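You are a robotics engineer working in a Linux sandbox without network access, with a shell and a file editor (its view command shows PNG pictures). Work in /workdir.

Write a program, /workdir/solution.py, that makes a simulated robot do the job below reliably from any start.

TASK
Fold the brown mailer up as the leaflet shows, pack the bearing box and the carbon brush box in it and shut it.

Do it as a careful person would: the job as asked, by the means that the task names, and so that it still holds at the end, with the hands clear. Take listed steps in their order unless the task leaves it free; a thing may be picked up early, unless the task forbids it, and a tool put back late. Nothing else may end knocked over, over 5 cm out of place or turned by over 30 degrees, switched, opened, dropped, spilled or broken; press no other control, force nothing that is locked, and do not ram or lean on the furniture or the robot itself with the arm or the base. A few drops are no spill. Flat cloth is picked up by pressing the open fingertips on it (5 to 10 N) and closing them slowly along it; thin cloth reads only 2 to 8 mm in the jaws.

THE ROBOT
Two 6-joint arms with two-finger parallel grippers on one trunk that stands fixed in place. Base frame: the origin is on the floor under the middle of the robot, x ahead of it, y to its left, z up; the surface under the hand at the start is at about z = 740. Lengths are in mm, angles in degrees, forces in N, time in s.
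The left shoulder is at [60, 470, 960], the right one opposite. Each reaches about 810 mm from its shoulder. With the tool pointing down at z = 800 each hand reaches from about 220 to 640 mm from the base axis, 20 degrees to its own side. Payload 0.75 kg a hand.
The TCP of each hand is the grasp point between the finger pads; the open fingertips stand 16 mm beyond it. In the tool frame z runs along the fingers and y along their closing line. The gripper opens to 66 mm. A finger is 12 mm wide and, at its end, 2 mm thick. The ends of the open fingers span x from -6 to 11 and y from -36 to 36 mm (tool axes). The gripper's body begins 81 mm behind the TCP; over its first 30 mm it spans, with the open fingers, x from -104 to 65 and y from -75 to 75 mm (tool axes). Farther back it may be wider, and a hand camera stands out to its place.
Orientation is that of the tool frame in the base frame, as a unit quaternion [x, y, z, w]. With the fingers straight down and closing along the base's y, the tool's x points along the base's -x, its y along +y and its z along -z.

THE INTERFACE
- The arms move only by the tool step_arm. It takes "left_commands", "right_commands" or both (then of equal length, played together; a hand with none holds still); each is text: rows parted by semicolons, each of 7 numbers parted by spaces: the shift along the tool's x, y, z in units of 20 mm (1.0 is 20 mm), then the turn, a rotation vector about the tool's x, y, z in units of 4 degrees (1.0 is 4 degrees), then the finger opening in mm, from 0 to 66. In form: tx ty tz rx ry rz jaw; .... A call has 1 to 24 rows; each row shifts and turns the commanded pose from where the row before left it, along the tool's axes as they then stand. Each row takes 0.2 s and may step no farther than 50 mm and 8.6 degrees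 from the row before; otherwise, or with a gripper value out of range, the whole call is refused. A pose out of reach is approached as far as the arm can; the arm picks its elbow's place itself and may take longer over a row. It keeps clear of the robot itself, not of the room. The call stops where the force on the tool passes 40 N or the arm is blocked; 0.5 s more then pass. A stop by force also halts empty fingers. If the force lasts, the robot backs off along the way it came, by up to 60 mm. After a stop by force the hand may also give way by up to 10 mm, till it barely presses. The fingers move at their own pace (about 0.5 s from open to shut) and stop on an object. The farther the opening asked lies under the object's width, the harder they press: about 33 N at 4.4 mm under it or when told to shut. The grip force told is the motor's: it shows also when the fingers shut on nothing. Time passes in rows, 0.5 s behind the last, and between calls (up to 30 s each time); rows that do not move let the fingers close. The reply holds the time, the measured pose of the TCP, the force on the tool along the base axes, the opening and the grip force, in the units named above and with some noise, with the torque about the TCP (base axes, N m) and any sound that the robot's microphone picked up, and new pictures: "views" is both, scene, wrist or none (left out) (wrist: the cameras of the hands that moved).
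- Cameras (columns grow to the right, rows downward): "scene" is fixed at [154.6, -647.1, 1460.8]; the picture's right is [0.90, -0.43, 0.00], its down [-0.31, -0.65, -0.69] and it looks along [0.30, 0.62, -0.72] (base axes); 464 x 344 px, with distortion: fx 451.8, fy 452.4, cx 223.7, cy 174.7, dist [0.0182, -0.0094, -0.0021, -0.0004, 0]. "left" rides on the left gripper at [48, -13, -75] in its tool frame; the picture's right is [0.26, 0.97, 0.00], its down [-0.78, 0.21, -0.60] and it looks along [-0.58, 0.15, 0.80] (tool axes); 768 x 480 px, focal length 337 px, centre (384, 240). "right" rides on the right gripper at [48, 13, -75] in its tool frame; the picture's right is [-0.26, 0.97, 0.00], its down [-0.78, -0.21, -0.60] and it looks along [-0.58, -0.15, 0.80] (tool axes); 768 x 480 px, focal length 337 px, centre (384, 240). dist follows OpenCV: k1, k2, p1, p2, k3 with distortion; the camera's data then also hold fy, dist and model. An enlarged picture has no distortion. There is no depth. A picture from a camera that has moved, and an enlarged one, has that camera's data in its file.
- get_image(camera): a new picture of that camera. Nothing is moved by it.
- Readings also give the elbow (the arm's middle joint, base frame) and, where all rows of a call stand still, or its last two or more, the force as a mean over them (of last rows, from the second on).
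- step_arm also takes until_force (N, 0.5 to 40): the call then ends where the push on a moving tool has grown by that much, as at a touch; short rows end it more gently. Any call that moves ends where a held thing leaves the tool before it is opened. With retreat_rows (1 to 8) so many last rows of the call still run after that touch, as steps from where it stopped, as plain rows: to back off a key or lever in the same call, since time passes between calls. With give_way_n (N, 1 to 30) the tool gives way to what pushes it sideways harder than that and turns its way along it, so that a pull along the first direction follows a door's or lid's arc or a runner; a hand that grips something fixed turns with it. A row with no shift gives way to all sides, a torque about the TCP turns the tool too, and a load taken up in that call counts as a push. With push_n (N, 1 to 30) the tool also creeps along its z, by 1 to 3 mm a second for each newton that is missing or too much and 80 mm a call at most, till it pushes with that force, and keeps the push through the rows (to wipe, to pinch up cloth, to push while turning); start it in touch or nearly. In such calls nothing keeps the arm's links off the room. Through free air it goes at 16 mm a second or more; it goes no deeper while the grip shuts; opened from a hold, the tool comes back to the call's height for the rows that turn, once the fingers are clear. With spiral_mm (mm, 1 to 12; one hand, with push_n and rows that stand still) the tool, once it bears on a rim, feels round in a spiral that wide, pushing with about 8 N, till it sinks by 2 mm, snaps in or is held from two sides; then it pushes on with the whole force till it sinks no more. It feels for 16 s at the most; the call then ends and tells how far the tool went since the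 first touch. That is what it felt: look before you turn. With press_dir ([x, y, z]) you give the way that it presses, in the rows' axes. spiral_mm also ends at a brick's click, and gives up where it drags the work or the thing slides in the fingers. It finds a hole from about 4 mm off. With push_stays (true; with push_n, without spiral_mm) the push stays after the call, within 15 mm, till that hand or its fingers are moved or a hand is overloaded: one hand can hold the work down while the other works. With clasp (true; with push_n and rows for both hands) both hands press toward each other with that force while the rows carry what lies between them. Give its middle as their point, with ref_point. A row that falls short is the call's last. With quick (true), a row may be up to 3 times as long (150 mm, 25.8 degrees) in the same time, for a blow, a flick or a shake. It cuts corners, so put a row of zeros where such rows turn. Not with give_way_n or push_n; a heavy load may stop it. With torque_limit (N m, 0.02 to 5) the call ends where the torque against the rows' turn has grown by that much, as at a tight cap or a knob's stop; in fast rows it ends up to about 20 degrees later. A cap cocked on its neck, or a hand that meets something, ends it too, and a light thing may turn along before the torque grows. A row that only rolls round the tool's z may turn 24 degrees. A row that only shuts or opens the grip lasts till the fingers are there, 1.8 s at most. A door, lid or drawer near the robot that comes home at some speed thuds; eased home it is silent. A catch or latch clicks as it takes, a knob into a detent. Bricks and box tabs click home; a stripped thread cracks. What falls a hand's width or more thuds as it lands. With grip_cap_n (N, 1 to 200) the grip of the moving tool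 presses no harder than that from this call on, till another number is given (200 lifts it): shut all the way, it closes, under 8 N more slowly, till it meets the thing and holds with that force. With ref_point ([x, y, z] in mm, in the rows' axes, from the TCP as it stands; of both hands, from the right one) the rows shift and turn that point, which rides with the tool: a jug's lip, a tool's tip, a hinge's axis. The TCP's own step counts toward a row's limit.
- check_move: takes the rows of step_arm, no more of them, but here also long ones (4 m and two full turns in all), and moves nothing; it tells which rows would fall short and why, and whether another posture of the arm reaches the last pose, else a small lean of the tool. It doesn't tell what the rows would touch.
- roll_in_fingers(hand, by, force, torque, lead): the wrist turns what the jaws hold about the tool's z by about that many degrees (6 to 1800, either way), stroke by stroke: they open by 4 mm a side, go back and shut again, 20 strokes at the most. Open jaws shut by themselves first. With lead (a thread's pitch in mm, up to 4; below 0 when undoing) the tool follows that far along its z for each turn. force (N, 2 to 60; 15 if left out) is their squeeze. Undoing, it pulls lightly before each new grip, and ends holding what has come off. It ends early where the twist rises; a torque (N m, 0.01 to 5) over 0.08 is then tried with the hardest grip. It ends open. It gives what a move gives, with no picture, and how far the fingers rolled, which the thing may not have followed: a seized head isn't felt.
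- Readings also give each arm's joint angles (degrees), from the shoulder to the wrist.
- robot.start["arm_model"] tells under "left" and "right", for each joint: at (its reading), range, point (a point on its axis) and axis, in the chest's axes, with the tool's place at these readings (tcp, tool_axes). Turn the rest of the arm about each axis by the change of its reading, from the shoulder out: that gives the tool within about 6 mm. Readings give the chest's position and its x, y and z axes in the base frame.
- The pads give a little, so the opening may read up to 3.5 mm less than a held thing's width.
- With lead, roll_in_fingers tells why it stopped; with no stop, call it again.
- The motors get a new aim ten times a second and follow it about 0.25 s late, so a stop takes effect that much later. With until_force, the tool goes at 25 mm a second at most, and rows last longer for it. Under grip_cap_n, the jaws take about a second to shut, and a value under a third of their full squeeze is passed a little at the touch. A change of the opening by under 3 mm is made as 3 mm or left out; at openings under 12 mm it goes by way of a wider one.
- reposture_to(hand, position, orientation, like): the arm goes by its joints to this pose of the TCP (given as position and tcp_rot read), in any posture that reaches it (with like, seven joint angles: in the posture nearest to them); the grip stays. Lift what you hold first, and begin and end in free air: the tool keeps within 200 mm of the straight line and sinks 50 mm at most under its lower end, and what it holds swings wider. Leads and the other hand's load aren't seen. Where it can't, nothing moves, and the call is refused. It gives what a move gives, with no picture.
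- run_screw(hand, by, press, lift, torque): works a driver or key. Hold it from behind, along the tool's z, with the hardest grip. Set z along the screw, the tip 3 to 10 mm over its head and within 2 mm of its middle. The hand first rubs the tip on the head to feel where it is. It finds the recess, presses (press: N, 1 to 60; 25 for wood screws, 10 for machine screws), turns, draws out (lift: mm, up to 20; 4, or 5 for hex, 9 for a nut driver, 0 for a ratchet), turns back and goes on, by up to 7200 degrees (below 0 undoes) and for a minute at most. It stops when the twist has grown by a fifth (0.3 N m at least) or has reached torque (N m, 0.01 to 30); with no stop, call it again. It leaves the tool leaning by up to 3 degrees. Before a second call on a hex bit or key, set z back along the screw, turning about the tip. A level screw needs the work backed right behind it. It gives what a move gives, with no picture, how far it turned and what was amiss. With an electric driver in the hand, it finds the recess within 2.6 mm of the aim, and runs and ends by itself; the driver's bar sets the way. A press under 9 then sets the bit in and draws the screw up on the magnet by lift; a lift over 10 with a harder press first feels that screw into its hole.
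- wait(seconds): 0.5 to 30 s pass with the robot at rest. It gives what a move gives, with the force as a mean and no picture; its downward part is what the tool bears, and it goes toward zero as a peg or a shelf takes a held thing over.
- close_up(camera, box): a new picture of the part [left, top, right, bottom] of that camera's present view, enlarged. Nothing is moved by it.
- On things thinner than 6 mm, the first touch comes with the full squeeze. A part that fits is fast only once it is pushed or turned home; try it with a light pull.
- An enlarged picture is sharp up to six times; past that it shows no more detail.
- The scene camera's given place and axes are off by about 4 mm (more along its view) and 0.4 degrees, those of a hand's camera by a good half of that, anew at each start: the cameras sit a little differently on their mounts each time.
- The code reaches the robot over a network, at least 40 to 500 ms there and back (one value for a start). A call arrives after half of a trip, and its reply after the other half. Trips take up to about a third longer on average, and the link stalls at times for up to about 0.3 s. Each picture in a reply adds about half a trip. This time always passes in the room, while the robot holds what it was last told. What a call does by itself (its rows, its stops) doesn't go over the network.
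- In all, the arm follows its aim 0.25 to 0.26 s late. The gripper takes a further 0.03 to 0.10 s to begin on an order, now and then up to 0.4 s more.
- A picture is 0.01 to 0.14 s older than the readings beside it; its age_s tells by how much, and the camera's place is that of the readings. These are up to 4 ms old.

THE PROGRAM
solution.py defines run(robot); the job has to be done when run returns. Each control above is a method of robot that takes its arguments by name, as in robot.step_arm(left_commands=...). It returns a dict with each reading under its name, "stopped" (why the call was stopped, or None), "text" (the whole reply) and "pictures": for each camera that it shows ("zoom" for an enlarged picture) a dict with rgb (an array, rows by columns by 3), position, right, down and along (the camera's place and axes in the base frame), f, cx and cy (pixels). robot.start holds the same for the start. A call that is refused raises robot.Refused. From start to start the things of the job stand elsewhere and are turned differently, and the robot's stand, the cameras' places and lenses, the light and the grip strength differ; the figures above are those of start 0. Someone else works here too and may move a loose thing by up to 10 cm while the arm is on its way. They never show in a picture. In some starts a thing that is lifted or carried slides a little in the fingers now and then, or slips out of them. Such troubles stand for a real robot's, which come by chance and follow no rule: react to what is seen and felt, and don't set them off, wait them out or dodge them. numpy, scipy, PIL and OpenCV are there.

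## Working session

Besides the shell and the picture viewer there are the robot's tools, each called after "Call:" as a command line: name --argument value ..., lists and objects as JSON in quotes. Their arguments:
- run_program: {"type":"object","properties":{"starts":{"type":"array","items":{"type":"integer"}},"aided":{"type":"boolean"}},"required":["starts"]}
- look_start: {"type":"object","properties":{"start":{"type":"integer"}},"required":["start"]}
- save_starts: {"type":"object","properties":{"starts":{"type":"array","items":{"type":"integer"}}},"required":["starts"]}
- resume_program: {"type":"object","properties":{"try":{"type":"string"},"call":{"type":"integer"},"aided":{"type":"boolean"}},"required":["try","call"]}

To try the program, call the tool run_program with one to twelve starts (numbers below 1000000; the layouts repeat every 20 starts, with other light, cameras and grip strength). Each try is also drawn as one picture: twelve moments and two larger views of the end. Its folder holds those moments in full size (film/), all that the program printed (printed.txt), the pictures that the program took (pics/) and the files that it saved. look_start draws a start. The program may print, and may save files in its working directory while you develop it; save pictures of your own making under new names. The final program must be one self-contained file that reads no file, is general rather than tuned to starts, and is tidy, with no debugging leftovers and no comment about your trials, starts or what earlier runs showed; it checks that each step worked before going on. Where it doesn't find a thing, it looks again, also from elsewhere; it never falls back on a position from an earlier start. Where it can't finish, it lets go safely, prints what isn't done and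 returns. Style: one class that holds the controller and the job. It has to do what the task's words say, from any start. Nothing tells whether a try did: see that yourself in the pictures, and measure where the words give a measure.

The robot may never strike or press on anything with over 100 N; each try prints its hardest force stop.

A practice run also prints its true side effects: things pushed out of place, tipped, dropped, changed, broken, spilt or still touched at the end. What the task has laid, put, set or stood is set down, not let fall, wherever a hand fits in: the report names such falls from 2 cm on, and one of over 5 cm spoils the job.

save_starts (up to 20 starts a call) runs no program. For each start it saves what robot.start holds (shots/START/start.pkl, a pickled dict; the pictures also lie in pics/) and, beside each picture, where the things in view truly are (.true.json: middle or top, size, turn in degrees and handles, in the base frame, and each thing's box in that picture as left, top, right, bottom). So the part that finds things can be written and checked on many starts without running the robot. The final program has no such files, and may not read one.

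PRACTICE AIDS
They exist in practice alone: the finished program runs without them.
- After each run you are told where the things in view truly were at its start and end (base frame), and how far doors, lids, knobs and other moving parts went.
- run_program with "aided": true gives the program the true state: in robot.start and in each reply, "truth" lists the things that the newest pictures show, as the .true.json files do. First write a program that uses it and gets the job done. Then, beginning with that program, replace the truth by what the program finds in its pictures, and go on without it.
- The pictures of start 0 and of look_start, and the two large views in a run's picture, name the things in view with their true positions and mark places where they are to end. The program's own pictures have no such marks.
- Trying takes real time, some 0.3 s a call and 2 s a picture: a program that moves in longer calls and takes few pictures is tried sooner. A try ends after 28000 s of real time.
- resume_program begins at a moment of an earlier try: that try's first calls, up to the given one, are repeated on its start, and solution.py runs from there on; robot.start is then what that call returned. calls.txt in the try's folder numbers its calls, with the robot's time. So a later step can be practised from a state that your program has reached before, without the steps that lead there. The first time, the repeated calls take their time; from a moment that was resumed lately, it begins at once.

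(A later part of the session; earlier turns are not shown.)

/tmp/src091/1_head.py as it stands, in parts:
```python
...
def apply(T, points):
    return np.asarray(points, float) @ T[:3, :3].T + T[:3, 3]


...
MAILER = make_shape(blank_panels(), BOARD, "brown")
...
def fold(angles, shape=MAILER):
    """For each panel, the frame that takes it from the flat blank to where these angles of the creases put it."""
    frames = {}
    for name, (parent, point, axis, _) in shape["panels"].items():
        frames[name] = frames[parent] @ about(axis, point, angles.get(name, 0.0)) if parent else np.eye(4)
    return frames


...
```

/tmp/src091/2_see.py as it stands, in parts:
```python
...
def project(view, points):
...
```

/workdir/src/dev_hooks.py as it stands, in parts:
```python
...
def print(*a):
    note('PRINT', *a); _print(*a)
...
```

```bash
cd /workdir; cat src/2_see.py; cat src/dev_hooks.py
```

```text
# -------------------------------------------------------------------- pictures

def project(view, points):
    d = (np.asarray(points, float) - view["eye"][:3, 3]) @ view["eye"][:3, :3]
    z = np.maximum(d[..., 2], 15.0)
    x, y = d[..., 0] / z, d[..., 1] / z
    if view.get("dist") is not None and len(view["dist"]) == 5:
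        k1, k2, p1, p2, k3 = view["dist"]
        r = np.minimum(x * x + y * y, 2.0)
        s = 1 + r * (k1 + r * (k2 + r * k3))
        x, y = x * s + 2 * p1 * x * y + p2 * (r + 2 * x * x), y * s + p1 * (r + 2 * y * y) + 2 * p2 * x * y
    return np.stack([view["cx"] + view["f"] * x, view["cy"] + view.get("fy", view["f"]) * y], -1)


def sample(image, uv, outside=0.0):
    return ndimage.map_coordinates(image, [uv[..., 1], uv[..., 0]], order=1, cval=outside)


def bench_grid(step, height=0):
    """Points all over the part of the bench that the hands can reach."""
    return np.stack(np.meshgrid(np.arange(210, 621, step), np.arange(-560, 561, step), TABLE + height, indexing="ij"), -1)[:, :, 0]


def colours_at(view, points):
    return np.stack([sample(view["rgb"][..., k], project(view, points)) for k in range(3)], 1)


def bench_colour(view):
    """Colour of the grey bench in a camera's picture: the cooler of the two that make up the middle of the bench."""
    points = bench_grid(6).reshape(-1, 3)
    colours = colours_at(view, points[np.abs(points[:, 1]) < 270])
    colours = colours[colours.max(1) > 0.45 * np.percentile(colours.max(1), 95)]
    warmth = np.log((colours[:, 0] + 5) / (colours[:, 2] + 5))
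    card = np.percentile(warmth, 85)
    return np.median(colours[np.abs(warmth - card + 0.47) < 0.15], 0)


def cluttered(views, points):
    """The share of these points of the bench that none of the views shows to be bare."""
    colours = np.array([np.log((colours_at(view, points) + 6) / (view["grey"] + 6)) for view in views])
    return ((np.ptp(colours, axis=2) > 0.12) | (colours.mean(2) < -0.8)).all(0).sum() / max(len(points), 1)


def tint(view, colour):
    """Adds to the view how far each pixel has that colour, where that can't be told, and a small picture of votes.

    The small boxes' colours are taken against their surroundings, and their labels and glare count as paint too."""
    def ground(values):
        small = cv2.resize(np.clip(128 + 80 * (values - values.mean()), 0, 255).astype(np.uint8), None, fx=0.25, fy=0.25)
        small = cv2.medianBlur(small, 2 * int(13 * view["f"] / (view["eye"][2, 3] - TABLE)) + 1)
        return values.mean() + (cv2.resize(small, values.shape[::-1]) - 128.0) / 80

    if colour not in view:
        rgb = cv2.GaussianBlur(view["rgb"], (0, 0), 0.8) * (view["grey"].mean() / view["grey"]).astype(np.float32)
        red, green, blue = np.log(rgb + 6).transpose(2, 0, 1)
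        light = rgb.max(2) / np.percentile(rgb[::4, ::4].max(2), 85)
        if colour == "brown":
            hue = paint = np.clip((red - blue - 0.06) / 0.42, 0, 1)
        else:
            if colour == "blue":
                hue = np.clip((blue - red - np.maximum(ground(blue - red), -0.35) - 0.12) / 0.55, 0, 1)
            else:
                yellow = np.maximum(green - blue - 2.5 * np.maximum(red - green, 0), 0)
                hue = np.clip((red - green - ground(red - green) - yellow - 0.05) / 0.28, 0, 1)
            paint = np.clip(hue + np.clip((blue - ground(blue) - 0.12) / 0.35, 0, 1), 0, 1)
        dark = (light < 0.2) | (light < 0.42) & (np.abs(red - blue) < 0.4)
        dark = cv2.morphologyEx(dark.astype(np.uint8), cv2.MORPH_OPEN, np.ones((5, 5)))
        view[colour] = dict(hue=hue, paint=paint, hidden=cv2.dilate(dark, np.ones((7, 7))).astype(np.float32),
                            votes=cv2.resize(np.where(dark, 0, 2 * paint - 1), None, fx=0.25, fy=0.25, interpolation=cv2.INTER_AREA))
    return view[colour]


def shadow(view, shape, frames, scale):
    """Mask of where the thing shows in the picture, at that scale."""
    mask = np.zeros(np.round(np.array(view["rgb"].shape[:2]) * scale).astype(int), np.uint8)
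    slabs = shape["corners"][:, 0].astype(int)
    middle, half = placed(frames, shape["corners"]), frames[slabs, :3, 2] * shape["thickness"] / 2
    corners = np.round(((project(view, np.r_[middle + half, middle - half]) + 0.5) * scale - 0.5) * 8).astype(np.int32)
    for face in np.split(corners, np.flatnonzero(np.diff(np.r_[slabs, slabs + len(frames)])) + 1):
        cv2.fillPoly(mask, [face], 1, shift=3)
    return mask


def contour(view, shape, frames):
    """The points of the thing's edges that stand out against the background: slab, place, pixel and outward normal."""
    slabs = shape["edges"][:, 0].astype(int)
    middle, turns = placed(frames, shape["edges"]), frames[slabs, :3, :3]
    along = project(view, middle + np.einsum("nij,nj->ni", turns, shape["edges"][:, 4:])) - project(view, middle)
    across = along[:, ::-1] * (1, -1) / (np.linalg.norm(along, axis=1, keepdims=True) + 1e-9)
    half = turns[:, :, 2] * shape["thickness"] / 2
    half *= np.sign(((project(view, middle + half) - project(view, middle)) * across).sum(1))[:, None]
    slabs, points, normals = np.r_[slabs, slabs], np.r_[middle + half, middle - half], np.r_[across, -across]
    uv, mask, hidden = project(view, points), shadow(view, shape, frames, 2), tint(view, shape["colour"])["hidden"]
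    blocked = sum(sample(mask, 2 * (uv + d * normals) + 0.5, 1) + sample(hidden, uv + (d - 2) * normals, 1) for d in (1, 4))
    return [values[blocked == 0] for values in (slabs, points, uv, normals)]


def edge_gaps(paint, uv, normals, reach):
    """How far along each normal the colour ends, and whether it clearly does."""
    steps = np.arange(-reach - 1, reach + 1.01, 0.5)
    profile = sample(paint, uv[:, None] + steps[:, None] * normals[:, None])
    fall, steps = profile[:, :-4] - profile[:, 4:], steps[2:-2]
    best = (fall * (1 - 0.4 * np.abs(steps) / reach)).argmax(1)
    peak = np.maximum(fall - 0.5 * fall[np.arange(len(uv)), best, None], 0) * (np.abs(steps - steps[best, None]) < 2.1)
    return peak @ steps / (peak.sum(1) + 1e-9), peak.max(1, initial=0) > 0.08


def locate(shape, views, pose, spread, angles=None, pivot=None, search=True):
    """Fits a thing to pictures, first by its area and then by its edges.

    spread tells how far off the guess may be: shift and turn about the pivot, then each crease. Gives the pose, the
    angles, the share of the edges that were found in their place, and the information on the pose."""
    names = list(shape["panels"])
    pivot = pose if pivot is None else pivot
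    guess = np.r_[np.zeros(6), [(angles or {}).get(name, 0.0) for name in names]]
    spread = np.r_[spread, np.zeros(len(guess) - len(spread))] + 1e-3
    x = guess.copy()

    def frames_of(x):
        return pivot @ nudge(x) @ inverse(pivot) @ pose @ np.array(list(fold(dict(zip(names, x[6:])), shape).values()))

    def score(x):
        frames = frames_of(x)
        votes = sum((tint(view, shape["colour"])["votes"] * shadow(view, shape, frames, 0.25)).sum() for view in views)
        return votes - np.abs((x - guess) / spread) @ np.where(np.arange(len(x)) < 6, 1.5, 6)

    best = score(x)
    for part, count in ((0.5, 5), (0.5, 5), (0.25, 2), (0.12, 1), (0.12, 1), (0.06, 1)) if search else ():
        for step in np.diag(part * spread)[spread > 2.5]:
            best, x = max([(best, x)] + [(score(x + k * step), x + k * step) for k in range(-count, count + 1) if k],
                          key=lambda found: found[0])

    hinges = np.array([(k, *point, *axis) for k, (_, point, axis, _) in enumerate(shape["panels"].values())])
    for reach in (12, 9, 6, 4, 3, 2.5) if search else (5, 4, 3, 2.5):
        frames, base = frames_of(x), pivot @ nudge(x)
        hinge_points, hinge_axes = placed(frames, hinges), np.einsum("nij,nj->ni", frames[:, :3, :3], hinges[:, 4:])
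        rows, gaps, found = [], [], []
        for view in views:
            slabs, points, uv, normals = contour(view, shape, frames)
            slope = np.stack([((project(view, points + e) - uv) * normals).sum(1) for e in np.eye(3)], 1)
            swing = (np.cross(points[:, None] - hinge_points, slope[:, None]) * hinge_axes).sum(2) * shape["carries"][slabs]
            rows.append(np.c_[slope @ pivot[:3, :3], np.radians(np.c_[np.cross(points - base[:3, 3], slope) @ pivot[:3, :3], swing])])
            gap, clear = edge_gaps(view[shape["colour"]]["paint"], uv, normals, reach)
            gaps.append(gap)
            found.append(clear)
        J, gaps, found = np.concatenate(rows), np.concatenate(gaps), np.concatenate(found)
        misses = gaps
        for _ in range(4):
            weights = found / (1 + (4 * misses / reach) ** 2)
            information = J.T @ (J * weights[:, None]) + np.diag(spread ** -2.0)
            step = np.linalg.solve(information, J.T @ (weights * gaps) + (guess - x) / spread ** 2)
            misses = gaps - J @ step
        x = x + step
    share = (found & (np.abs(misses) < 1.5)).sum() / max(len(found), 0.05 * len(shape["edges"]), 20)
    return frames_of(x)[0], dict(zip(names, x[6:])), share, information[:6, :6]


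def spot(shape, view, height, guess=None):
    """Finds a small box that lies at that height over the bench by its coloured rim, near the guess if there is one."""
    width, length, top = shape["size"]
    grid = bench_grid(2, height + top)
    hue = sample(tint(view, shape["colour"])["hue"], project(view, grid))
    allowed = guess is None or np.linalg.norm((grid - guess[:3, 3])[..., :2], axis=2) < 24
    patch = np.stack(np.mgrid[-70:71:2, -70:71:2], -1)
    found = []
    for yaw in range(0, 90 if width == length else 180, 10):
        out = (np.abs(patch @ turn(EZ * yaw)[:2, :2]) - (width / 2, length / 2)).max(2)
        zones = (np.abs(out + 1.5) < 1.6, 1), (np.abs(out - 13) < 4, -1), (out < -12, -0.4)
        match = allowed * cv2.filter2D(hue, -1, sum(sign * zone / zone.sum() for zone, sign in zones))
        found.append((match.max(), *grid.reshape(-1, 3)[match.argmax(), :2], yaw))
    match, *place = max(found)
    fits = [locate(shape, [view], frame(p=EZ * height) @ on_bench(*place), [4, 4, 0, 0, 0, 6], search=False)]
    if guess is not None:
        fits.append(locate(shape, [view], guess, [8, 8, 0, 0, 0, 8]))
    pose, _, share, _ = max(fits, key=lambda fit: fit[2])
    return pose if (match > 0.3 and match + share > 1.1 if guess is None else match > 0.08 and share > 0.42) else None


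import os, pickle, time
NAMES = {'front wall': 'front', 'back wall': 'back', 'lid': 'lid', 'tuck flap': 'tuck'}
for s_ in HANDS:
    NAMES.update({s_ + ' ' + a: s_ + ' ' + b for a, b in (('front ear', 'front ear'), ('back ear', 'back ear'), ('outer wall', 'outer'), ('wall top', 'top'), ('inner wall', 'inner'), ('lid wing', 'wing'))})
NAMES = {'brown mailer ' + k: v for k, v in NAMES.items()}
def short(n): return ''.join(w[0] for w in n.split()) if ' ' in n else n[0].upper()
def fmt(v, n=0): return '(' + ','.join(f'{x:.{n}f}' for x in v) + ')'
def note(*a):
    with open('dev.txt', 'a') as f: _print(*a, file=f)
_print = print
def print(*a):
    note('PRINT', *a); _print(*a)
class Dev(MailerPacker):
    worked = None; ncall = 0; W = np.eye(4); stage = ''; op = ''; depth = 0
    def call(s, name, **a):
        try: r = super().call(name, **a)
        except s.robot.Refused as e: note('REFUSED', name, fmt(a.get('like', [])), e); raise
        s.ncall += 1
        for t in r.get('truth') or []:
            if r.get('pictures'): s.truth[t['name']] = dict(t, call=s.ncall)
        if 'out of reach' in r.get('text', ''): note('  ', s.ncall, r['text'][r['text'].index('out of reach'):][:200].split('\n')[0])
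        if r.get('heard') or r.get('stopped'): note('  ', s.ncall, r.get('heard') or '', r.get('stopped') or '')
        with open('log.pkl', 'ab') as f:
            pickle.dump(dict(n=s.ncall, name=name, op=s.op, args=a, reply={k: v for k, v in r.items() if k not in ('pictures', 'text', 'truth')}, box=s.box, goal=dict(s.goal), force=dict(s.force),
                             tool={h: s.tool(h) for h in HANDS}, aimed={h: s.aimed(h) for h in HANDS}, jaw=dict(s.jaw)), f)
        return r
    def save(s, rgb, kind, **meta):
        os.makedirs('my', exist_ok=True); f = f'my/{s.ncall:04d}_{kind}'
        cv2.imwrite(f + '.jpg', np.ascontiguousarray(np.asarray(rgb)[:, :, ::-1]).astype(np.uint8), [cv2.IMWRITE_JPEG_QUALITY, 97, cv2.IMWRITE_JPEG_SAMPLING_FACTOR, cv2.IMWRITE_JPEG_SAMPLING_FACTOR_444])
        pickle.dump(dict(meta, box=s.box, angles=dict(s.angles), seen=dict(s.seen), truth=dict(s.truth), W=s.W, op=s.op, n=s.ncall, worked=s.worked, parked=list(s.parked), goods=dict(s.goods)), open(f + '.pkl', 'wb'))
    def picture(s, hand):
        v = super().picture(hand); s.save(v['rgb'], hand, view={k: x for k, x in v.items() if k != 'rgb'}, q=s.joints(hand), errors=s.errors[hand], tool=s.tool(hand)); return v
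    def true_place(s, name='brown mailer'):
        t = s.truth[name]; return s.W @ on_bench(*t['centre'][:2], t['yaw'])
    def peek(s, tag=''):
        c = s.scene; v = dict(c, eye=frame(square(np.array([c['right'], c['down'], c['along']]).T), c['position'])); P = apply(s.box, (0, 20, 50)); u = project(v, P); w = 230 * c['f'] / np.linalg.norm(P - v['eye'][:3, 3])
        r = s.call('close_up', camera='scene', box=[int(x) for x in (max(0, u[0] - w), max(0, u[1] - w * .75), min(464, u[0] + w), min(344, u[1] + w * .75))])
        s.save(r['pictures']['zoom']['rgb'], 'zoom')
        if s.truth:
            B = inverse(s.box); t = s.truth['brown mailer']
            note('   peek', s.ncall, tag, ' '.join(f"{short(v)}{s.truth[k]['now']:.0f}" for k, v in NAMES.items() if s.truth.get(k, {}).get('call') == s.ncall), 'box', fmt(np.array(place_of(B @ s.true_place()))), 'tilt', t['tilt'],
                 *[f"{h[0]}F{fmt(B[:3, :3] @ s.reply[h + '_force'])} w{s.reply[h + '_grip_width']:.0f} err{fmt(B[:3, :3] @ apply(s.tool(h) - s.aimed(h), TIP))}" for h in HANDS if h not in s.parked])
    def sweep(s, hand, pose, keys, step=10):
        if s.op not in OPT.get('peek', '').split(','): return super().sweep(hand, pose, keys, step)
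        for a, b in zip(keys, keys[1:]): super().sweep(hand, pose, [a, b], step); s.peek(fmt(b[:5]))
    def calibrate(s):
        super().calibrate()
        if s.truth: s.W = np.eye(4); s.W = s.box @ inverse(s.true_place())
        note('  errors', fmt(s.errors['left'], 1), fmt(s.errors['right'], 1), 'W', fmt(place_of(s.W), 1))
    def look(s, worked=()):
        n0 = s.ncall; expected = dict(s.angles); trouble = None
        s.worked = list(worked)
        try: super().look(worked)
        except Failed as e:
            if not OPT.get('truth'): raise
            note('  LOOK FAILED'); s.survey(); s.box = s.true_place()
        s.worked = None
        text = f'  look {s.ncall} t{s.reply["time_s"]:.0f} ' + fmt(place_of(s.box)) + (' off' + fmt(place_of(inverse(s.true_place()) @ s.box), 1) if s.truth else '')
        text += ' ROCKED' * s.rocked
        for k, v in NAMES.items():
            t = s.truth.get(k); fresh = t and t['call'] > n0
            if v in worked or (fresh and abs(t['now'] - s.angles[v]) > 4) or (not fresh and abs(expected[v] - s.angles[v]) > 4): text += f" {short(v)}{s.angles[v]:.0f}" + (f"/{t['now']:.0f}" if fresh else '/?')
        note(text)
    def spot_note(s, name):
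        if s.goods.get(name) is not None and name in s.truth:
            d = np.array(place_of(inverse(s.true_place(name)) @ s.goods[name])); d[2] = (d[2] + 45) % 90 - 45
            note('  ', name, fmt(place_of(s.goods[name])), 'off', fmt(d, 1), 'age', s.ncall - s.truth[name]['call'])
    def find(s, name): super().find(name); s.spot_note(name)
    def is_packed(s, name):
        ok = super().is_packed(name)
        note('   packed?', name, ok, 'truly', fmt(place_of(inverse(s.box) @ s.true_place(name)), 1) if name in s.truth else ''); s.spot_note(name); return ok
    def choose_sites(s): super().choose_sites(); note('   lead', s.lead)
    def attempt(s, action, worked=()):
        s.op = getattr(action, 'func', action).__name__
        d = {k: v for k, v in s.__dict__.items() if k not in ('robot', 'views', 'bench')}; d['reply'] = {k: v for k, v in s.reply.items() if k != 'pictures'}
        os.makedirs('state', exist_ok=True); pickle.dump(d, open(f'state/{s.ncall}.pkl', 'wb'))
        note(f'[{s.ncall}]', s.op, *[a for a in getattr(action, 'args', ()) if isinstance(a, str)], *[short(w) for w in worked], f'try{s.tries}')
        super().attempt(action, worked)
STAGES = ['prepare', 'raise_walls', 'turn_ears_in', 'roll_sides', 'pack', 'close']
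def staged(name):
    def f(s):
        if s.stage and STAGES.index(name) < STAGES.index(s.stage): return
        if STAGES.index(name) > STAGES.index(OPT.get('last', 'close')): raise Failed('dev stop')
        s.stage = name; getattr(MailerPacker, name)(s)
    return f
for n_ in STAGES: setattr(Dev, n_, staged(n_))
def run(robot):
    t = time.process_time()
    if OPT.get('resume'):
        folder, n = next(r.split('/') for r in OPT['resume'].split(',') if r.split('/')[0].split('_')[1] == os.getcwd().split('_')[-1])
        s = Dev.__new__(Dev); s.__dict__.update(pickle.load(open(f'/workdir/runs/{folder}/state/{n}.pkl', 'rb')))
        s.robot = robot; s.reply.update(robot.start); s.bench = []
        for k, v in MailerPacker(type('R', (), dict(start=pickle.load(open('/workdir/shots/17/start.pkl', 'rb'))))).__dict__.items(): s.__dict__.setdefault(k, v)
        s.survey()
    else:
        s = Dev(robot); s.truth = {t['name']: dict(t, call=0) for t in robot.start.get('truth', [])}; s.scene = {k: v for k, v in robot.start['pictures']['scene'].items() if k != 'rgb'}
    try:
        exec(OPT.get('do', 's.run()'))
    except Exception:
        import traceback; print(traceback.format_exc()[-900:])
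    note('cpu', round(time.process_time() - t), 'time', s.reply['time_s'], 'calls', s.ncall)
def spoil_lid(s):
    def pose(lid, behind, tilt, jaw, gap=0):
        T = fold({"back": 89, "lid": lid})["lid"]
        return s.at("right", apply(T, [-10, 221.1 - behind, -gap]), turn(EX * tilt) @ lean(0, 28), EX, jaw, EY)
    keys = [(0, 12, 10, 34, 46), (25, 26, 4, 34, 31), (OPT_PEAK, 30, 2, 34, 26)]
    way = [above(pose(*keys[0]), up) for up in (70, 0)]
    s.hold_ridge("left"); s.travel("right", way + [pose(*k) for k in keys]); s.move("right", way, 15)
    s.sweep("right", pose, keys, 6); s.peek('spoilt'); s.sweep("right", pose, keys[::-1], 10); s.move("right", way[:1]); s.withdraw("left"); s.peek('released')
START = int(os.getcwd().split('start')[-1]) if 'start' in os.getcwd() else 0
OPT_PEAK = (0, 30, 0, 40)[START % 4]
if OPT.get('spoil') and OPT_PEAK:
    def bend(s, least, action, tries=4):
        if 'right wing' in least: s.tries = 0; s.attempt(partial(spoil_lid, s))
        MailerPacker.bend(s, least, action, tries)
    Dev.bend = bend
```

```bash
cd /workdir; cat src/1_head.py | sed -n 1,277p
```

```text
"""Folds the brown mailer, packs the bearing box and the carbon brush box in it and shuts it.

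Lengths are in mm, angles in degrees, forces in N. The mailer's frame has its origin under the middle of its floor,
X along its long side and Y toward its lid. Moves at the mailer are written for the right hand and mirrored for the left.
"""
import re
from contextlib import suppress
from functools import partial
from itertools import product

import cv2
import numpy as np
from scipy import ndimage

HANDS = ("left", "right")
OTHER = dict(left="right", right="left")
SIDE = dict(left=-1, right=1)
EX, EY, EZ = np.eye(3)
NO_FORCE = np.zeros(3)
TABLE = 740.0
# The edge of the robot's own stand (x and z).
STAND = 178.0, 833.0


class Failed(Exception):
    """Something did not go as meant."""


# -------------------------------------------------------------------- geometry

def vec(*values):
    return np.array(values, float)


def unit(v):
    return np.asarray(v, float) / np.linalg.norm(v)


def cos_sin(degrees):
    return np.cos(np.radians(degrees)), np.sin(np.radians(degrees))


def wrap(degrees):
    return (degrees + 180) % 360 - 180


def angle_from(a, b, axis):
    return np.degrees(np.arctan2(np.cross(a, b) @ axis, a @ b))


def turn(degrees):
    """Rotation matrix of a rotation vector."""
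    return cv2.Rodrigues(np.radians(np.asarray(degrees, float)))[0]


def turn_of(R):
    """Rotation vector of a rotation matrix."""
    if np.trace(R) > 2.9:
        w = vec(R[2, 1] - R[1, 2], R[0, 2] - R[2, 0], R[1, 0] - R[0, 1]) / 2
        s = np.linalg.norm(w)
        return np.degrees(w * (np.arcsin(s) / s if s > 1e-9 else 1))
    return np.degrees(cv2.Rodrigues(np.ascontiguousarray(R))[0].ravel())


def square(M):
    u, _, v = np.linalg.svd(np.asarray(M, float))
    return u @ v


def from_quaternion(q):
    q = unit(q) * (1 if q[3] >= 0 else -1)
    s = np.linalg.norm(q[:3])
    return turn(q[:3] / max(s, 1e-12) * np.degrees(2 * np.arctan2(s, q[3])))


def to_quaternion(R):
    w = np.radians(turn_of(R))
    a = np.linalg.norm(w)
    return np.r_[w / max(a, 1e-12) * np.sin(a / 2), np.cos(a / 2)]


def frame(R=np.eye(3), p=(0, 0, 0)):
    T = np.eye(4)
    T[:3, :3], T[:3, 3] = R, p
    return T


def on_bench(x, y, yaw):
    return frame(turn(EZ * yaw), (x, y, TABLE))


def place_of(T):
    return T[0, 3], T[1, 3], np.degrees(np.arctan2(T[1, 0], T[0, 0]))


def nudge(x):
    """Frame of a shift x[:3] and a turn x[3:6]."""
    return frame(turn(x[3:6]), x[:3])


def offset_of(T):
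    return np.r_[T[:3, 3], turn_of(T[:3, :3])]


def inverse(T):
    return frame(T[:3, :3].T, -T[:3, :3].T @ T[:3, 3])


def apply(T, points):
    return np.asarray(points, float) @ T[:3, :3].T + T[:3, 3]


def about(axis, point, degrees):
    R = turn(axis * degrees)
    return frame(R, point - R @ point)


def blend(A, B, f):
    return frame(A[:3, :3] @ turn(f * turn_of(A[:3, :3].T @ B[:3, :3])), A[:3, 3] + f * (B[:3, 3] - A[:3, 3]))


def near(A, B, mm, degrees):
    gap = offset_of(inverse(A) @ B)
    return np.linalg.norm(gap[:3] / mm) < 1 and np.linalg.norm(gap[3:]) < degrees


def heading(azimuth, tilt):
    """Direction that leans by tilt from straight down toward azimuth."""
    (c, s), (down, out) = cos_sin(azimuth), cos_sin(tilt)
    return vec(out * c, out * s, -down)


def lean(azimuth, tilt):
    """Way of the fingers when the wrist lies toward azimuth from their tips, tilt from straight above."""
    return heading(azimuth + 180, tilt)


def aim(z, x):
    """Axes with z as given and x as near as can be to the one given."""
    y = unit(np.cross(z, x))
    return np.stack([np.cross(y, unit(z)), y, unit(z)], 1)


def above(waypoint, up, back=0):
    """The waypoint raised, and drawn back along the fingers, without its push."""
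    return frame(p=up * EZ) @ waypoint[0] @ frame(p=-back * EZ), waypoint[1], NO_FORCE


def looking(hand, eye, target, up):
    """Waypoint from which the hand's camera, at eye and on top, sees the target between the open fingertips."""
    mount = MOUNT[hand][:3, 3]
    R = aim(np.subtract(target, eye), up) @ aim(TIP - mount, EX).T
    return frame(R, eye - R @ mount), 66, NO_FORCE


def keys_from(keys, start):
    """The rows from where their first number passes start, led by a row for that place."""
    first = [np.interp(start, [key[0] for key in keys], column) for column in zip(*keys)]
    return [(start, *first[1:])] + [key for key in keys if key[0] > start + 3]


# -------------------------------------------------------------------- the gripper and the arms

JOINTS = [0, 1, 3, 4, 5, 6]
TIP = vec(5, 0, 16)
WRIST = vec(0, 0, -184)
# The gripper as blocks in the tool's frame (x, y and z from and to): fingers, rail, two cameras and wrist.
BLOCKS = np.array([(-8, 16, -40, 40, -10, 16), (-27, 29, -60, 60, -72, -10), (-30, 30, -75, 75, -103, -72),
                   (38, 65, -28, 28, -98, -68), (-118, -30, -21, 21, -140, -90), (-35, 35, -38, 38, -215, -103)], float)
SHELL = np.array([(x, y, z) for b in BLOCKS
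                  for x in np.linspace(*b[:2], 3) for y in np.linspace(*b[2:4], 4) for z in np.linspace(*b[4:], 3)])
BODY = SHELL[72:180]
MOUNT = {hand: frame(aim([-0.5777, -0.1548 * s, 0.8014], [-0.2588 * s, 0.9659, 0]), [47.6, 12.8 * s, -74.5])
         for hand, s in SIDE.items()}
# Spread of an arm's errors: joint zeros, foot, camera mount, length of upper arm and forearm.
ARM_SPREAD = np.r_[1.5, 1.0, 1.0, 3, 3, 3, 4, 4, 4, 0.5, 0.5, 0.5, 3, 3, 3, 0.25, 0.25, 0.25, 1.5, 1.5]
# How far each joint sags and how far its friction holds it back: unloaded, and for each N m of load.
SAG = np.array([[0, 0.135, 0, 0, 0, -0.1], [0, 0.136, 0.074, 0.54, 0.26, 3.7]])
FRICTION = np.array([[0.19, 0.546, 0.46, 0.2, 0.23, 0.23], [0, 0.066, 0, 0, 0.08, 0]])
# Stiffness of the joints, N m a degree.
STIFFNESS = np.radians([130.0, 265.0, 250.0, 60.0, 115.0, 30.0])
# The force reading, friction included, that a push is kept under.
MOST_READING = 36.0
# From where the right camera views the blank to calibrate its arm: the eye, the spot that it sees from the blank's
# middle, and the azimuth of the picture's top.
VANTAGES = [((450, -300, 290), (-30, -90), 135), ((230, -270, 170), (-30, 0), 165), ((340, -40, 170), (90, -30), -165),
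            ((260, -50, 190), (90, -90), -60), ((270, -210, 170), (90, -90), -30), ((280, 70, 290), (90, -30), 30),
            ((400, 10, 160), (-30, 0), 30), ((450, -260, 150), (-30, 0), -75)]


# -------------------------------------------------------------------- the things

BOARD = 3.0
# The right half of the blank: for each panel the one it hangs on, a point of its crease, the way it lies from there,
# and its outline.
HALF_BLANK = {
    "floor": (None, (0, 0), (0, 0), [(93.2, -56.5), (93.2, 56.5)]),
    "front": ("floor", (0, -56.5), (0, -1), [(2, -100.7), (7.6, -103.8), (10.8, -111.4), (90, -111.4), (90, -56.5)]),
    "back": ("floor", (0, 56.5), (0, 1), [(90, 56.5), (90, 111.7)]),
    "lid": ("back", (0, 111.7), (0, 1), [(82, 111.7), (82, 221.1)]),
    "tuck": ("lid", (0, 221.1), (0, 1), [(77.3, 221.1), (77.3, 247.5), (75.6, 256), (70.8, 263), (63.7, 267.8), (55.3, 269.8)]),
    "wing": ("lid", (82, 0), (1, 0), [(82, 114.3), (89, 115.3), (96, 118.5), (104, 125.5), (114, 137), (127.5, 160.5),
                                      (127.5, 198), (82, 214.5)]),
    "front ear": ("front", (90, 0), (1, 0), [(90, -109), (116.5, -107.5), (142, -93.5), (142, -63.5), (138, -59.6), (90, -59.6)]),
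    "back ear": ("back", (90, 0), (1, 0), [(90, 59.6), (138, 59.6), (142, 63.5), (142, 93.5), (116.5, 107.5), (90, 109)]),
    "outer": ("floor", (93.2, 0), (1, 0), [(93.2, -57.7), (148.3, -57.7), (148.3, 57.7), (93.2, 57.7)]),
    "top": ("outer", (148.3, 0), (1, 0), [(148.3, -54), (155.1, -53.6), (155.1, 53.6), (148.3, 54)]),
    "inner": ("top", (155.1, 0), (1, 0), [(155.1, -53.6), (207.4, -50.7), (207.4, -41), (210.2, -40), (210.2, -20), (207.4, -19),
                                          (207.4, 19), (210.2, 20), (210.2, 40), (207.4, 41), (207.4, 50.7), (155.1, 53.6)]),
}


def blank_panels():
    """All panels by name, each after the one it hangs on: (parent, point of the crease, its axis, outline)."""
    panels = {}
    for name, (parent, point, way, outline) in HALF_BLANK.items():
        right = np.array([(x, y, 0.63 * BOARD) for x, y in outline])
        left = (right * (-1, 1, 1))[::-1]
        if not way[0]:
            panels[name] = parent, vec(*point, BOARD / 2), np.cross((*way, 0), EZ), np.r_[right, left]
            continue
        for hand, corners in zip(HANDS, (left, right)):
            panels[f"{hand} {name}"] = (parent if parent in panels else f"{hand} {parent}",
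                                        vec(SIDE[hand] * point[0], 0, BOARD / 2), -SIDE[hand] * EY, corners)
    return panels


def make_shape(panels, thickness, colour):
    """A thing of hinged slabs, with its corners, points along its edges and points all over it, each led by its slab's number."""
    names, corners, edges, spots = list(panels), [], [], []
    carries = np.eye(len(names))
    for k, (parent, _, _, outline) in enumerate(panels.values()):
        if parent:
            carries[k] += carries[names.index(parent)]
        middle = outline.mean(0)
        for a, b in zip(outline, np.roll(outline, -1, 0)):
            length = np.linalg.norm(b - a)
            n = max(1, int(length / 4))
            corners.append((k, *a))
            edges += [(k, *(a + (b - a) * (i + 0.5) / n), *unit(b - a)) for i in range(n)]
            spots += [(k, *(middle + (p - middle) * f)) for p in np.linspace(a, b, int(length / 22) + 2)[1:] for f in (0.5, 1)]
    return dict(panels=panels, thickness=thickness, colour=colour, carries=carries,
                corners=np.array(corners), edges=np.array(edges), spots=np.array(spots))


def small_box(width, length, height, colour):
    outline = np.array([(x * width, y * length, height) for x, y in ((1, -1), (1, 1), (-1, 1), (-1, -1))]) / 2
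    return make_shape({"body": (None, np.zeros(3), np.zeros(3), outline)}, height, colour) | dict(size=vec(width, length, height))


MAILER = make_shape(blank_panels(), BOARD, "brown")
# For each small box its shape, the hand on whose side it lies and its place on the mailer's floor.
GOODS = {"bearing box": (small_box(52, 52, 18, "blue"), "left", (-27, 3)),
         "carbon brush box": (small_box(42, 85, 17, "orange"), "right", (34, 5))}
# The way of the fingertips as they raise the lid from beneath, in the terms of MailerPacker.behind_lid.
UNDER_LID = [(5, 115, 119, 10, 50, 0, 0, 0), (20, 115, 116, 18, 62, 0, 0, 0), (35, 112, 100, 23, 75, 0, 0, 0),
             (55, 110, 74, 24, 82, -35, 0, 0), (75, 88, 57, 30, 82, -25, 1, 1)]


def fold(angles, shape=MAILER):
    """For each panel, the frame that takes it from the flat blank to where these angles of the creases put it."""
    frames = {}
    for name, (parent, point, axis, _) in shape["panels"].items():
        frames[name] = frames[parent] @ about(axis, point, angles.get(name, 0.0)) if parent else np.eye(4)
    return frames


def placed(frames, rows):
    """The points in rows, each moved by the frame whose number leads its row."""
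    T = np.array(list(frames))[rows[:, 0].astype(int)]
    return np.einsum("nij,nj->ni", T[:, :3, :3], rows[:, 1:4]) + T[:, :3, 3]


def surface(angles):
    return placed(fold(angles).values(), MAILER["spots"])
```

```bash
cd /workdir; for s in 85 87 89 91 93 95; do echo "== $s"; awk '/spoil_lid/{f=1} f' runs/092_start$s/dev.txt | grep -v peek | cut -c1-150 | head -40; done; cat tools/g2.py | head -30
```

```text
== 85
[775] spoil_lid try0
  look 805 t1283 (380,-11,-90) off(-0.6,-0.9,-0.3) B92/? lt104/92 li80/88
[805] wing right rw try0
  look 858 t1365 (378,42,-101) off(-0.5,0.7,-0.1) lt105/91 li80/88 rw140/23
[858] shift try1
  look 882 t1401 (383,-13,-88) off(-0.6,-0.3,-0.9) lt104/91 li80/88 rw141/23
[882] wing right rw try1
PRINT Trouble: the right hand can't reach its work
  look 898 t1425 (383,-13,-88) off(-0.6,0.0,-0.9) lt104/91 li80/88 rw150/23
[898] wing right rw try2
  look 935 t1482 (436,225,-103) off(-1.1,1.7,-0.9) lt105/91 li80/88 rw21/24
[935] shift try3
  look 958 t1523 (386,-11,-88) off(-0.1,-0.4,-0.8) lt104/91 li80/89
[958] wing right rw try3
  look 993 t1577 (386,-11,-89) off(-0.7,-0.6,-1.0) L7/? lt105/91 li80/88 rw22/41
[993] wing right rw try4
  look 1031 t1635 (373,3,-83) off(0.1,-0.4,-0.2) lt104/91 li80/89 rw92/90
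[1031] shift try0
  look 1052 t1667 (384,-9,-88) off(-0.5,-0.6,-0.2) lt104/90 li80/89
[1052] wing left lw try0
   1101 thud 
  look 1106 t1748 (348,-153,-64) off(-1.5,0.3,-0.3) lt104/90 lw133/20
[1106] shift try1
  look 1128 t1785 (385,-10,-89) off(-0.9,-0.5,-1.0) lt104/90 li80/89 lw134/20
[1128] wing left lw try1
PRINT Trouble: the left hand can't reach its work
  look 1145 t1806 (385,-10,-88) off(-1.0,0.0,-0.8) lt104/90 li80/89 lw158/20
[1145] wing left lw try2
   1176 thud 
  look 1182 t1867 (353,-188,-66) off(-1.1,-0.7,-0.5) lt104/90 lw138/22
[1182] shift try3
  look 1206 t1906 (385,-13,-89) off(-0.4,-0.5,-0.9) lt104/90 li80/89 lw140/22
[1206] wing left lw try3
PRINT Trouble: the left hand can't reach its work
  look 1224 t1928 (385,-13,-89) off(-0.3,-0.5,-1.0) lt104/90 li80/89 lw155/22
[1224] wing left lw try4
  look 1276 t2010 (299,-319,7) off(1.2,-0.8,179.3) B95/89 lt104/90 li80/89 lw89/23 rt92/88
[1276] shift try0
PRINT Trouble: no hand can reach the work
  look 1282 t2016 (298,-319,7) off(2.2,-0.4,179.2) B102/89 T56/62 lt104/90 li80/89 lw89/23 rt92/88
== 87
[763] spoil_lid try0
  look 791 t1182 (370,-5,-97) off(1.1,0.3,-0.6) L11/?
[791] shift try0
  look 812 t1211 (389,-1,-89) off(-0.0,0.6,0.5) T77/84
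[812] wing right rw try0
  look 866 t1287 (359,151,-66) off(0.3,1.2,-0.4) rw21/21
[866] shift try1
  look 887 t1319 (384,4,-88) off(1.6,0.4,0.2)
[887] wing right rw try1
  look 920 t1363 (383,7,-88) off(-0.6,-0.1,0.2) rw25/39
[920] wing right rw try2
  look 956 t1418 (384,6,-87) off(0.1,0.3,-0.3) rw85/90
[956] wing left lw try0
  look 1006 t1491 (376,-71,-83) off(-0.6,0.2,0.3) lw144/22 rw85/89
[1006] shift try1
  look 1027 t1522 (384,1,-88) off(0.0,0.0,-0.2) lw145/22 rw85/89
[1027] wing left lw try1
PRINT Trouble: the left hand can't reach its work
  look 1045 t1542 (384,1,-88) off(0.3,0.1,-0.2) lw152/22 rw85/89
[1045] wing left lw try2
  look 1083 t1597 (374,-45,-104) off(0.5,0.6,-0.3) lw45/57
[1083] shift try3
  look 1106 t1628 (381,-4,-91) off(0.7,-0.0,0.4) lw46/57
[1106] wing left lw try3
  look 1142 t1672 (382,-3,-91) off(-0.3,0.5,0.5) L7/? lw19/45
[1142] wing left lw try4
PRINT Trouble: the mailer has been moved
  look 1157 t1693 (385,-4,-90) off(-0.1,0.2,-0.1) T72/85 lw19/45
[1157] wing left lw try5
  look 1192 t1738 (386,-5,-91) off(-0.1,0.3,-0.2) L10/? T78/82 lw14/65
[1192] wing left lw try6
PRINT Trouble: the mailer has been moved
  look 1207 t1758 (386,-5,-91) off(0.4,-0.3,-0.1) lw23/65
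PRINT Stopped, as bending the left wing didn't work. Not done: shutting the lid.
cpu 31 time 1758.5 calls 1207
== 89
[848] spoil_lid try0
  look 879 t1590 (376,-9,-94) off(-0.1,0.3,-0.0) B93/? lt99/89 li87/91
[879] shift try0
  look 903 t1630 (384,-13,-88) off(0.1,-0.6,0.2) lt99/88 li86/91
[903] wing right rw try0
  look 957 t1724 (362,33,-100) off(0.4,0.3,0.3) lt99/88 li87/91 rw155/23
[957] shift try1
  look 979 t1764 (382,-9,-88) off(0.4,-0.6,-0.1) lt99/88 li87/91 rw155/22
[979] wing right rw try1
PRINT Trouble: the right hand can't reach its work
  look 995 t1792 (382,-8,-88) off(0.8,-0.7,0.0) lt99/88 li86/91 rw157/22
[995] wing right rw try2
  look 1033 t1860 (353,46,-99) off(0.2,-0.3,0.6) lt99/88 li87/91 rw29/24
[1033] shift try3
  look 1053 t1898 (383,-7,-87) off(-0.1,-1.2,0.1) lt99/88 li86/91 rw29/24
[1053] wing right rw try3
  look 1088 t1959 (384,-7,-87) off(-0.5,-1.0,0.3) L8/? lt99/88 li86/91 rw46/40
[1088] wing right rw try4
  look 1126 t2026 (378,-5,-84) off(-0.5,-1.2,0.2) lt99/88 li86/91 rw106/90
[1126] wing left lw try0
  look 1178 t2118 (375,-66,-76) off(0.1,0.3,0.4) lt98/88 lw21/22 rw106/90
[1178] shift try1
  look 1198 t2154 (384,-11,-88) off(-0.2,-1.2,0.3) lt99/88 li86/91 rw105/90
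[1198] wing left lw try1
  look 1234 t2213 (384,-12,-89) off(-0.7,-0.4,0.1) L10/? lt99/88 li86/91 lw39/39 rw105/90
[1234] wing left lw try2
  look 1273 t2284 (391,-15,-85) off(0.2,-0.7,0.5) lt98/88 li86/91 lw88/90 rw104/90
[1273] shut L T try0
  look 1310 t2356 (390,-13,-85) off(0.3,-0.0,-0.1) L83/? T90/? lt99/88 li86/91 rw104/90
PRINT The mailer is folded, packed and shut.
cpu 33 time 2355.6 calls 1310
== 91
[746] spoil_lid try0
  look 776 t1231 (371,-9,-95) off(0.3,0.4,-0.8) B92/? L10/? lt97/93
[776] shift try0
  look 800 t1266 (378,-6,-88) off(-0.5,1.0,-0.7) lt97/93
[800] wing right rw try0
  look 852 t1347 (348,190,-82) off(0.1,1.9,-0.2) lt97/92 rw105/21
[852] shift try0
  look 877 t1387 (386,-11,-87) off(-0.1,0.9,-0.1) L8/? lt97/92 rw105/21
[877] wing left lw try0
  look 930 t1467 (368,-23,-79) off(0.2,1.0,-0.5) L6/? lt97/92 lw142/22 rw105/21
[930] shift try1
  look 952 t1498 (385,-7,-88) off(0.7,0.8,-0.7) lt98/92 lw143/22 rw105/21
[952] wing left lw try1
PRINT Trouble: the left hand can't reach its work
  look 967 t1517 (385,-7,-88) off(0.7,1.3,-0.3) lt98/92 lw158/22 rw105/19
[967] wing left lw try2
  look 1006 t1578 (353,-144,-125) off(0.3,-0.5,-0.1) lt98/92 lw21/22 rw105/19
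[1006] shift try3
PRINT Trouble: the mailer has been moved
  look 1022 t1599 (353,-144,-125) off(0.2,-0.7,0.1) rw104/19
[1022] shift try3
  look 1047 t1637 (387,-27,-89) off(0.4,0.3,-0.7) lt97/92 rw104/19
[1047] shift try3
  look 1071 t1671 (385,-11,-89) off(0.9,0.2,0.2) lt98/92 rw104/19
[1071] wing left lw try3
  look 1105 t1718 (386,-11,-89) off(-0.1,0.9,-0.8) L7/? lt98/92 lw37/39 rw104/16
[1105] wing left lw try4
  look 1145 t1780 (382,-14,-90) off(-0.1,0.3,-0.2) lt98/92 lw83/89 rt95/90 rw104/16
[1145] shut L T try0
  look 1183 t1844 (383,-13,-91) off(0.4,0.4,-0.3) L76/? T98/? lt98/92 lw83/89 ri89/84 rw104/-17
[1183] shut L T try1
  look 1218 t1903 (382,-11,-91) off(0.4,0.2,-0.3) L55/? T97/? lt98/92 lw83/89 ri89/84 rw104/-17
[1218] shut L T try2
REFUSED reposture_to (15,-11,0,142,-82,-53,-135) it found no way there; nothing moved
  look 1256 t1969 (382,-9,-91) off(0.8,0.3,-0.3) L53/? T101/? lt98/92 lw83/89 ri89/84 rw104/-17
[1256] shut L T try3
  look 1291 t2028 (383,-9,-91) off(1.1,0.5,-0.4) L77/? T95/? lt98/92 lw83/89 ri89/84 rw104/-17
[1291] shut L T try4
  look 1324 t2085 (383,-7,-91) off(0.9,0.8,-0.4) L77/? T95/? lt98/92 lw83/89 ri89/84 rw104/-17
[1324] shut L T try5
== 93
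[822] spoil_lid try0
  look 852 t1591 (377,-9,-90) off(0.7,-0.5,0.4) B92/? lt99/93 ri90/86
[852] wing right rw try0
  look 904 t1685 (354,172,-79) off(0.5,-0.2,-0.3) lt100/93 rw100/21
[904] shift try0
  look 927 t1731 (385,-9,-88) off(0.2,-0.3,-0.4) lt99/93 rw100/21
[927] wing left lw try0
  look 981 t1829 (373,-38,-78) off(0.2,-0.0,-0.4) lt99/93 lw21/22 rw101/21
[981] shift try1
PRINT Trouble: the mailer has been moved
  look 995 t1852 (373,-38,-78) off(-0.3,0.0,-0.3) lt99/93 rw101/21
[995] shift try1
  look 1019 t1892 (386,-9,-88) off(0.5,-0.5,-0.6) lt100/93 rw101/21
[1019] wing left lw try1
  look 1053 t1950 (386,-9,-88) off(0.0,-0.2,-0.3) L9/? lt100/93 lw38/39 rw101/17
[1053] wing left lw try2
PRINT Trouble: the mailer has been moved
  look 1068 t1976 (377,-15,-94) off(0.4,0.0,-0.0) lt99/93 lw20/39 rw101/17
[1068] shift try3
  look 1091 t2014 (384,-8,-88) off(0.4,-0.0,0.2) lt100/93 lw20/39 rw101/17
[1091] wing left lw try3
  look 1125 t2072 (384,-9,-88) off(-0.3,-0.0,0.2) L9/? lt100/93 lw37/39 rw102/16
[1125] wing left lw try4
PRINT Trouble: the mailer has been moved
  look 1140 t2098 (376,-20,-93) off(0.1,-0.5,0.1) lt99/93 lw19/39 rw102/16
[1140] shift try5
  look 1163 t2137 (384,-9,-88) off(0.3,-0.3,0.4) lt100/93 lw19/39 rw102/16
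[1163] wing left lw try5
  look 1198 t2196 (384,-10,-88) off(0.6,-0.9,-0.3) L9/? lt100/93 lw40/41 rw102/16
[1198] wing left lw try6
  look 1236 t2268 (382,-12,-89) off(0.1,-0.2,-0.4) lt100/93 lw88/91 rw102/16
[1236] shut L T try0
  look 1270 t2339 (381,-10,-89) off(0.0,-0.7,0.4) L80/? T93/? lt100/93 ri90/84 rw102/-19
PRINT The mailer is folded, packed and shut.
cpu 34 time 2339.0 calls 1270
== 95
[740] spoil_lid try0
  look 769 t1155 (369,-13,-95) off(1.4,0.2,0.5) B93/? lt97/84 li89/96 rt95/90
[769] shift try0
  look 790 t1186 (396,-8,-90) off(0.7,0.3,0.4) B88/? T78/82 lt97/84 li89/96 rt95/90
[790] shift try0
  look 809 t1214 (385,-10,-88) off(0.4,0.0,-0.1) lt97/84 li89/96 rt95/90
[809] wing right rw try0
  look 861 t1290 (461,229,-113) off(-1.9,-1.5,1.5) L23/-1 T72/66 lo93/? lt97/84 li89/95 ro80/90 rt94/89 rw99/21
[861] shift try0
  look 884 t1330 (386,-13,-89) off(1.2,0.1,0.3) B77/? L16/? T62/66 lt97/84 li89/95 rt94/89 rw99/21
[884] wing left lw try0
  look 937 t1405 (386,-13,-89) off(0.5,0.5,0.1) B89/? lt97/84 li89/95 lw28/90 rt94/89 rw99/21
[937] wing left lw try1
  look 971 t1450 (386,-15,-90) off(0.9,-0.5,-0.2) lt97/84 li89/95 lw88/91 rt94/89 rw99/21
[971] shut L T try0
  look 1008 t1510 (386,-13,-89) off(1.0,0.8,-0.1) L49/? T81/82 lt97/84 li89/95 ri90/85 rw99/-3
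[1008] shut L T try1
  look 1041 t1565 (386,-10,-89) off(0.4,0.3,0.1) L70/? T102/? lt97/85 li89/94 ri90/85 rw99/-12
[1041] shut L T try2
  look 1073 t1618 (387,-7,-89) off(0.4,0.6,-0.4) L69/? T102/? lt97/85 li89/94 ri90/85 rw99/-12
[1073] shut L T try3
  look 1107 t1674 (383,-6,-90) off(0.8,-0.3,-0.2) L42/? T97/? lt97/86 li89/94 ri90/85 rw99/-12
[1107] shut L T try4
  look 1141 t1730 (383,-3,-89) off(0.9,0.0,0.2) L69/? T98/? lt97/86 li89/93 ri90/85 rw98/-12
[1141] shut L T try5
  look 1176 t1786 (381,0,-90) off(1.0,0.9,-0.5) L51/? T82/82 lt97/86 li89/93 ro94/90 ri90/85 rw98/-3
PRINT Stopped, as bending the lid and the tuck didn't work. Not done: shutting the lid.
cpu 30 time 1785.7 calls 1176
"""geometry checks on the src program"""
import sys,glob,pickle
exec(''.join(open(f).read() for f in sorted(glob.glob('/workdir/src/[0-9]_*.py'))))
np.set_printoptions(suppress=True,precision=1,linewidth=200)
def hexa(lo,hi,step):
    lo,hi=np.array(lo,float),np.array(hi,float); P=[]
    n=max(1,int(abs(hi[4]-lo[4])/step))
    for k in range(n+1):
        x0,x1,y0,y1,z=lo+(hi-lo)*k/n
        xs=np.linspace(x0,x1,int((x1-x0)/step)+2); ys=np.linspace(y0,y1,int((y1-y0)/step)+2)
        P+=[(x,y,z) for i,x in enumerate(xs) for j,y in enumerate(ys) if k in(0,n) or i in(0,len(xs)-1) or j in(0,len(ys)-1)]
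    return np.array(P)
SEC=[(-.5,10,0,1.7,16),(-4,12,.9,5.8,6),(-10,17,2.2,12,-10),(-18,23,4,21,-30),(-27,29,5,26,-50),(-27,29,5,30,-72)]
FT=hexa(SEC[0],SEC[2],3); FF=np.concatenate([hexa(a,b,5) for a,b in zip(SEC[2:],SEC[3:])])
def bx(x0,x1,y0,y1,z0,z1,step=7): return hexa((x0,x1,y0,y1,z0),(x0,x1,y0,y1,z1),step)
GB=dict(rail=bx(-30,30,-75,75,-72,-103),cam=bx(38,65,-28,28,-68,-98),d405=np.r_[bx(-118,-60,-21,21,-93,-140,10),bx(-60,-30,-15,15,-90,-125,10)],wrist=bx(-35,35,-38,38,-103,-215,12))
def parts(jaw):
    d=dict(GB); o=vec(0,jaw/2,0); d['tip']=np.r_[FT+o,(FT+o)*[1,-1,1]]; d['fing']=np.r_[FF+o,(FF+o)*[1,-1,1]]; return d
DF={}
for n,(_,_,_,c) in MAILER['panels'].items():
    I=np.ones((1400,1400),np.uint8); cv2.fillPoly(I,[np.round(c[:,:2]*2+700).astype(np.int32)],0); DF[n]=cv2.distanceTransform(I,cv2.DIST_L2,5)/2
def sh(n): return ''.join(w[0] for w in n.split()) if ' ' in n else n
def dist(W,n,G):
    q=apply(inverse(G),W); u=np.clip(np.round(q[:,:2]*2+700).astype(int),0,1399); return np.hypot(DF[n][u[:,1],u[:,0]],q[:,2]-1.5).min()-1.5
def clear(T,jaw,angles,names=None):
    F=fold(angles); out={}
    for k,P in parts(jaw).items():
        W=apply(T,P); out[k,'table']=W[:,2].min()
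        for n,G in F.items():
            if names is None or n in names: out[k,sh(n)]=dist(W,n,G)
```

```bash
cd /workdir; ls runs/092_start93/my | awk -F_ '$1>895 && $1<930' | tr '\n' ' '; cat > /tmp/wr.py <<'EOF'
import sys,glob,pickle
exec(''.join(open(f).read() for f in sorted(glob.glob('/workdir/src/[0-9]_*.py'))))
def load(f):
    m=pickle.load(open(f,'rb')); rgb=cv2.imread(f[:-4]+'.jpg')[:,:,::-1].astype(np.float32)
    return m,dict(m['view'],rgb=rgb)
def draw(v,box,angles):
    im=np.ascontiguousarray(v['rgb'][:,:,::-1]).astype(np.uint8)
    F=box@np.array(list(fold(angles).values()))
    for k,(n,(_,_,_,o)) in enumerate(MAILER['panels'].items()):
        if n in('lid','tuck','left wing','right wing','back'):
            cv2.polylines(im,[np.round(project(v,apply(F[k],o))*8).astype(np.int32)],True,(0,255,0) if 'wing' in n else (255,0,0),1,cv2.LINE_AA,3)
    return im
if __name__=='__main__':
    out=[]
    for a in sys.argv[1:]:
        run,n=a.split('/')
        fs=sorted(f for f in glob.glob(f'/workdir/runs/{run}/my/*.pkl') if 'zoom' not in f and int(f.split('/')[-1][:4])<=int(n))[-2:]
        st=pickle.load(open(f'/workdir/runs/{run}/state/{n}.pkl','rb'))
        row=[]
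        for f in fs:
            m,v=load(f); row.append(draw(v,st['box'],st['angles']))
        print(a,{k:round(x) for k,x in st['angles'].items() if k in('lid','tuck','left wing','right wing','back')})
        out.append(np.hstack(row))
    cv2.imwrite('/workdir/view/m.png',np.vstack(out))
EOF
python3 /tmp/wr.py 092_start93/904 092_start87/1142
```

```text
0902_left.jpg 0902_left.pkl 0904_right.jpg 0904_right.pkl 0910_right.jpg 0910_right.pkl 0925_left.jpg 0925_left.pkl 0927_right.jpg 0927_right.pkl 092_start93/904 {'back': 90, 'lid': 6, 'tuck': 64, 'left wing': -4, 'right wing': 100}
092_start87/1142 {'back': 91, 'lid': 7, 'tuck': 68, 'left wing': 19, 'right wing': 85}
```

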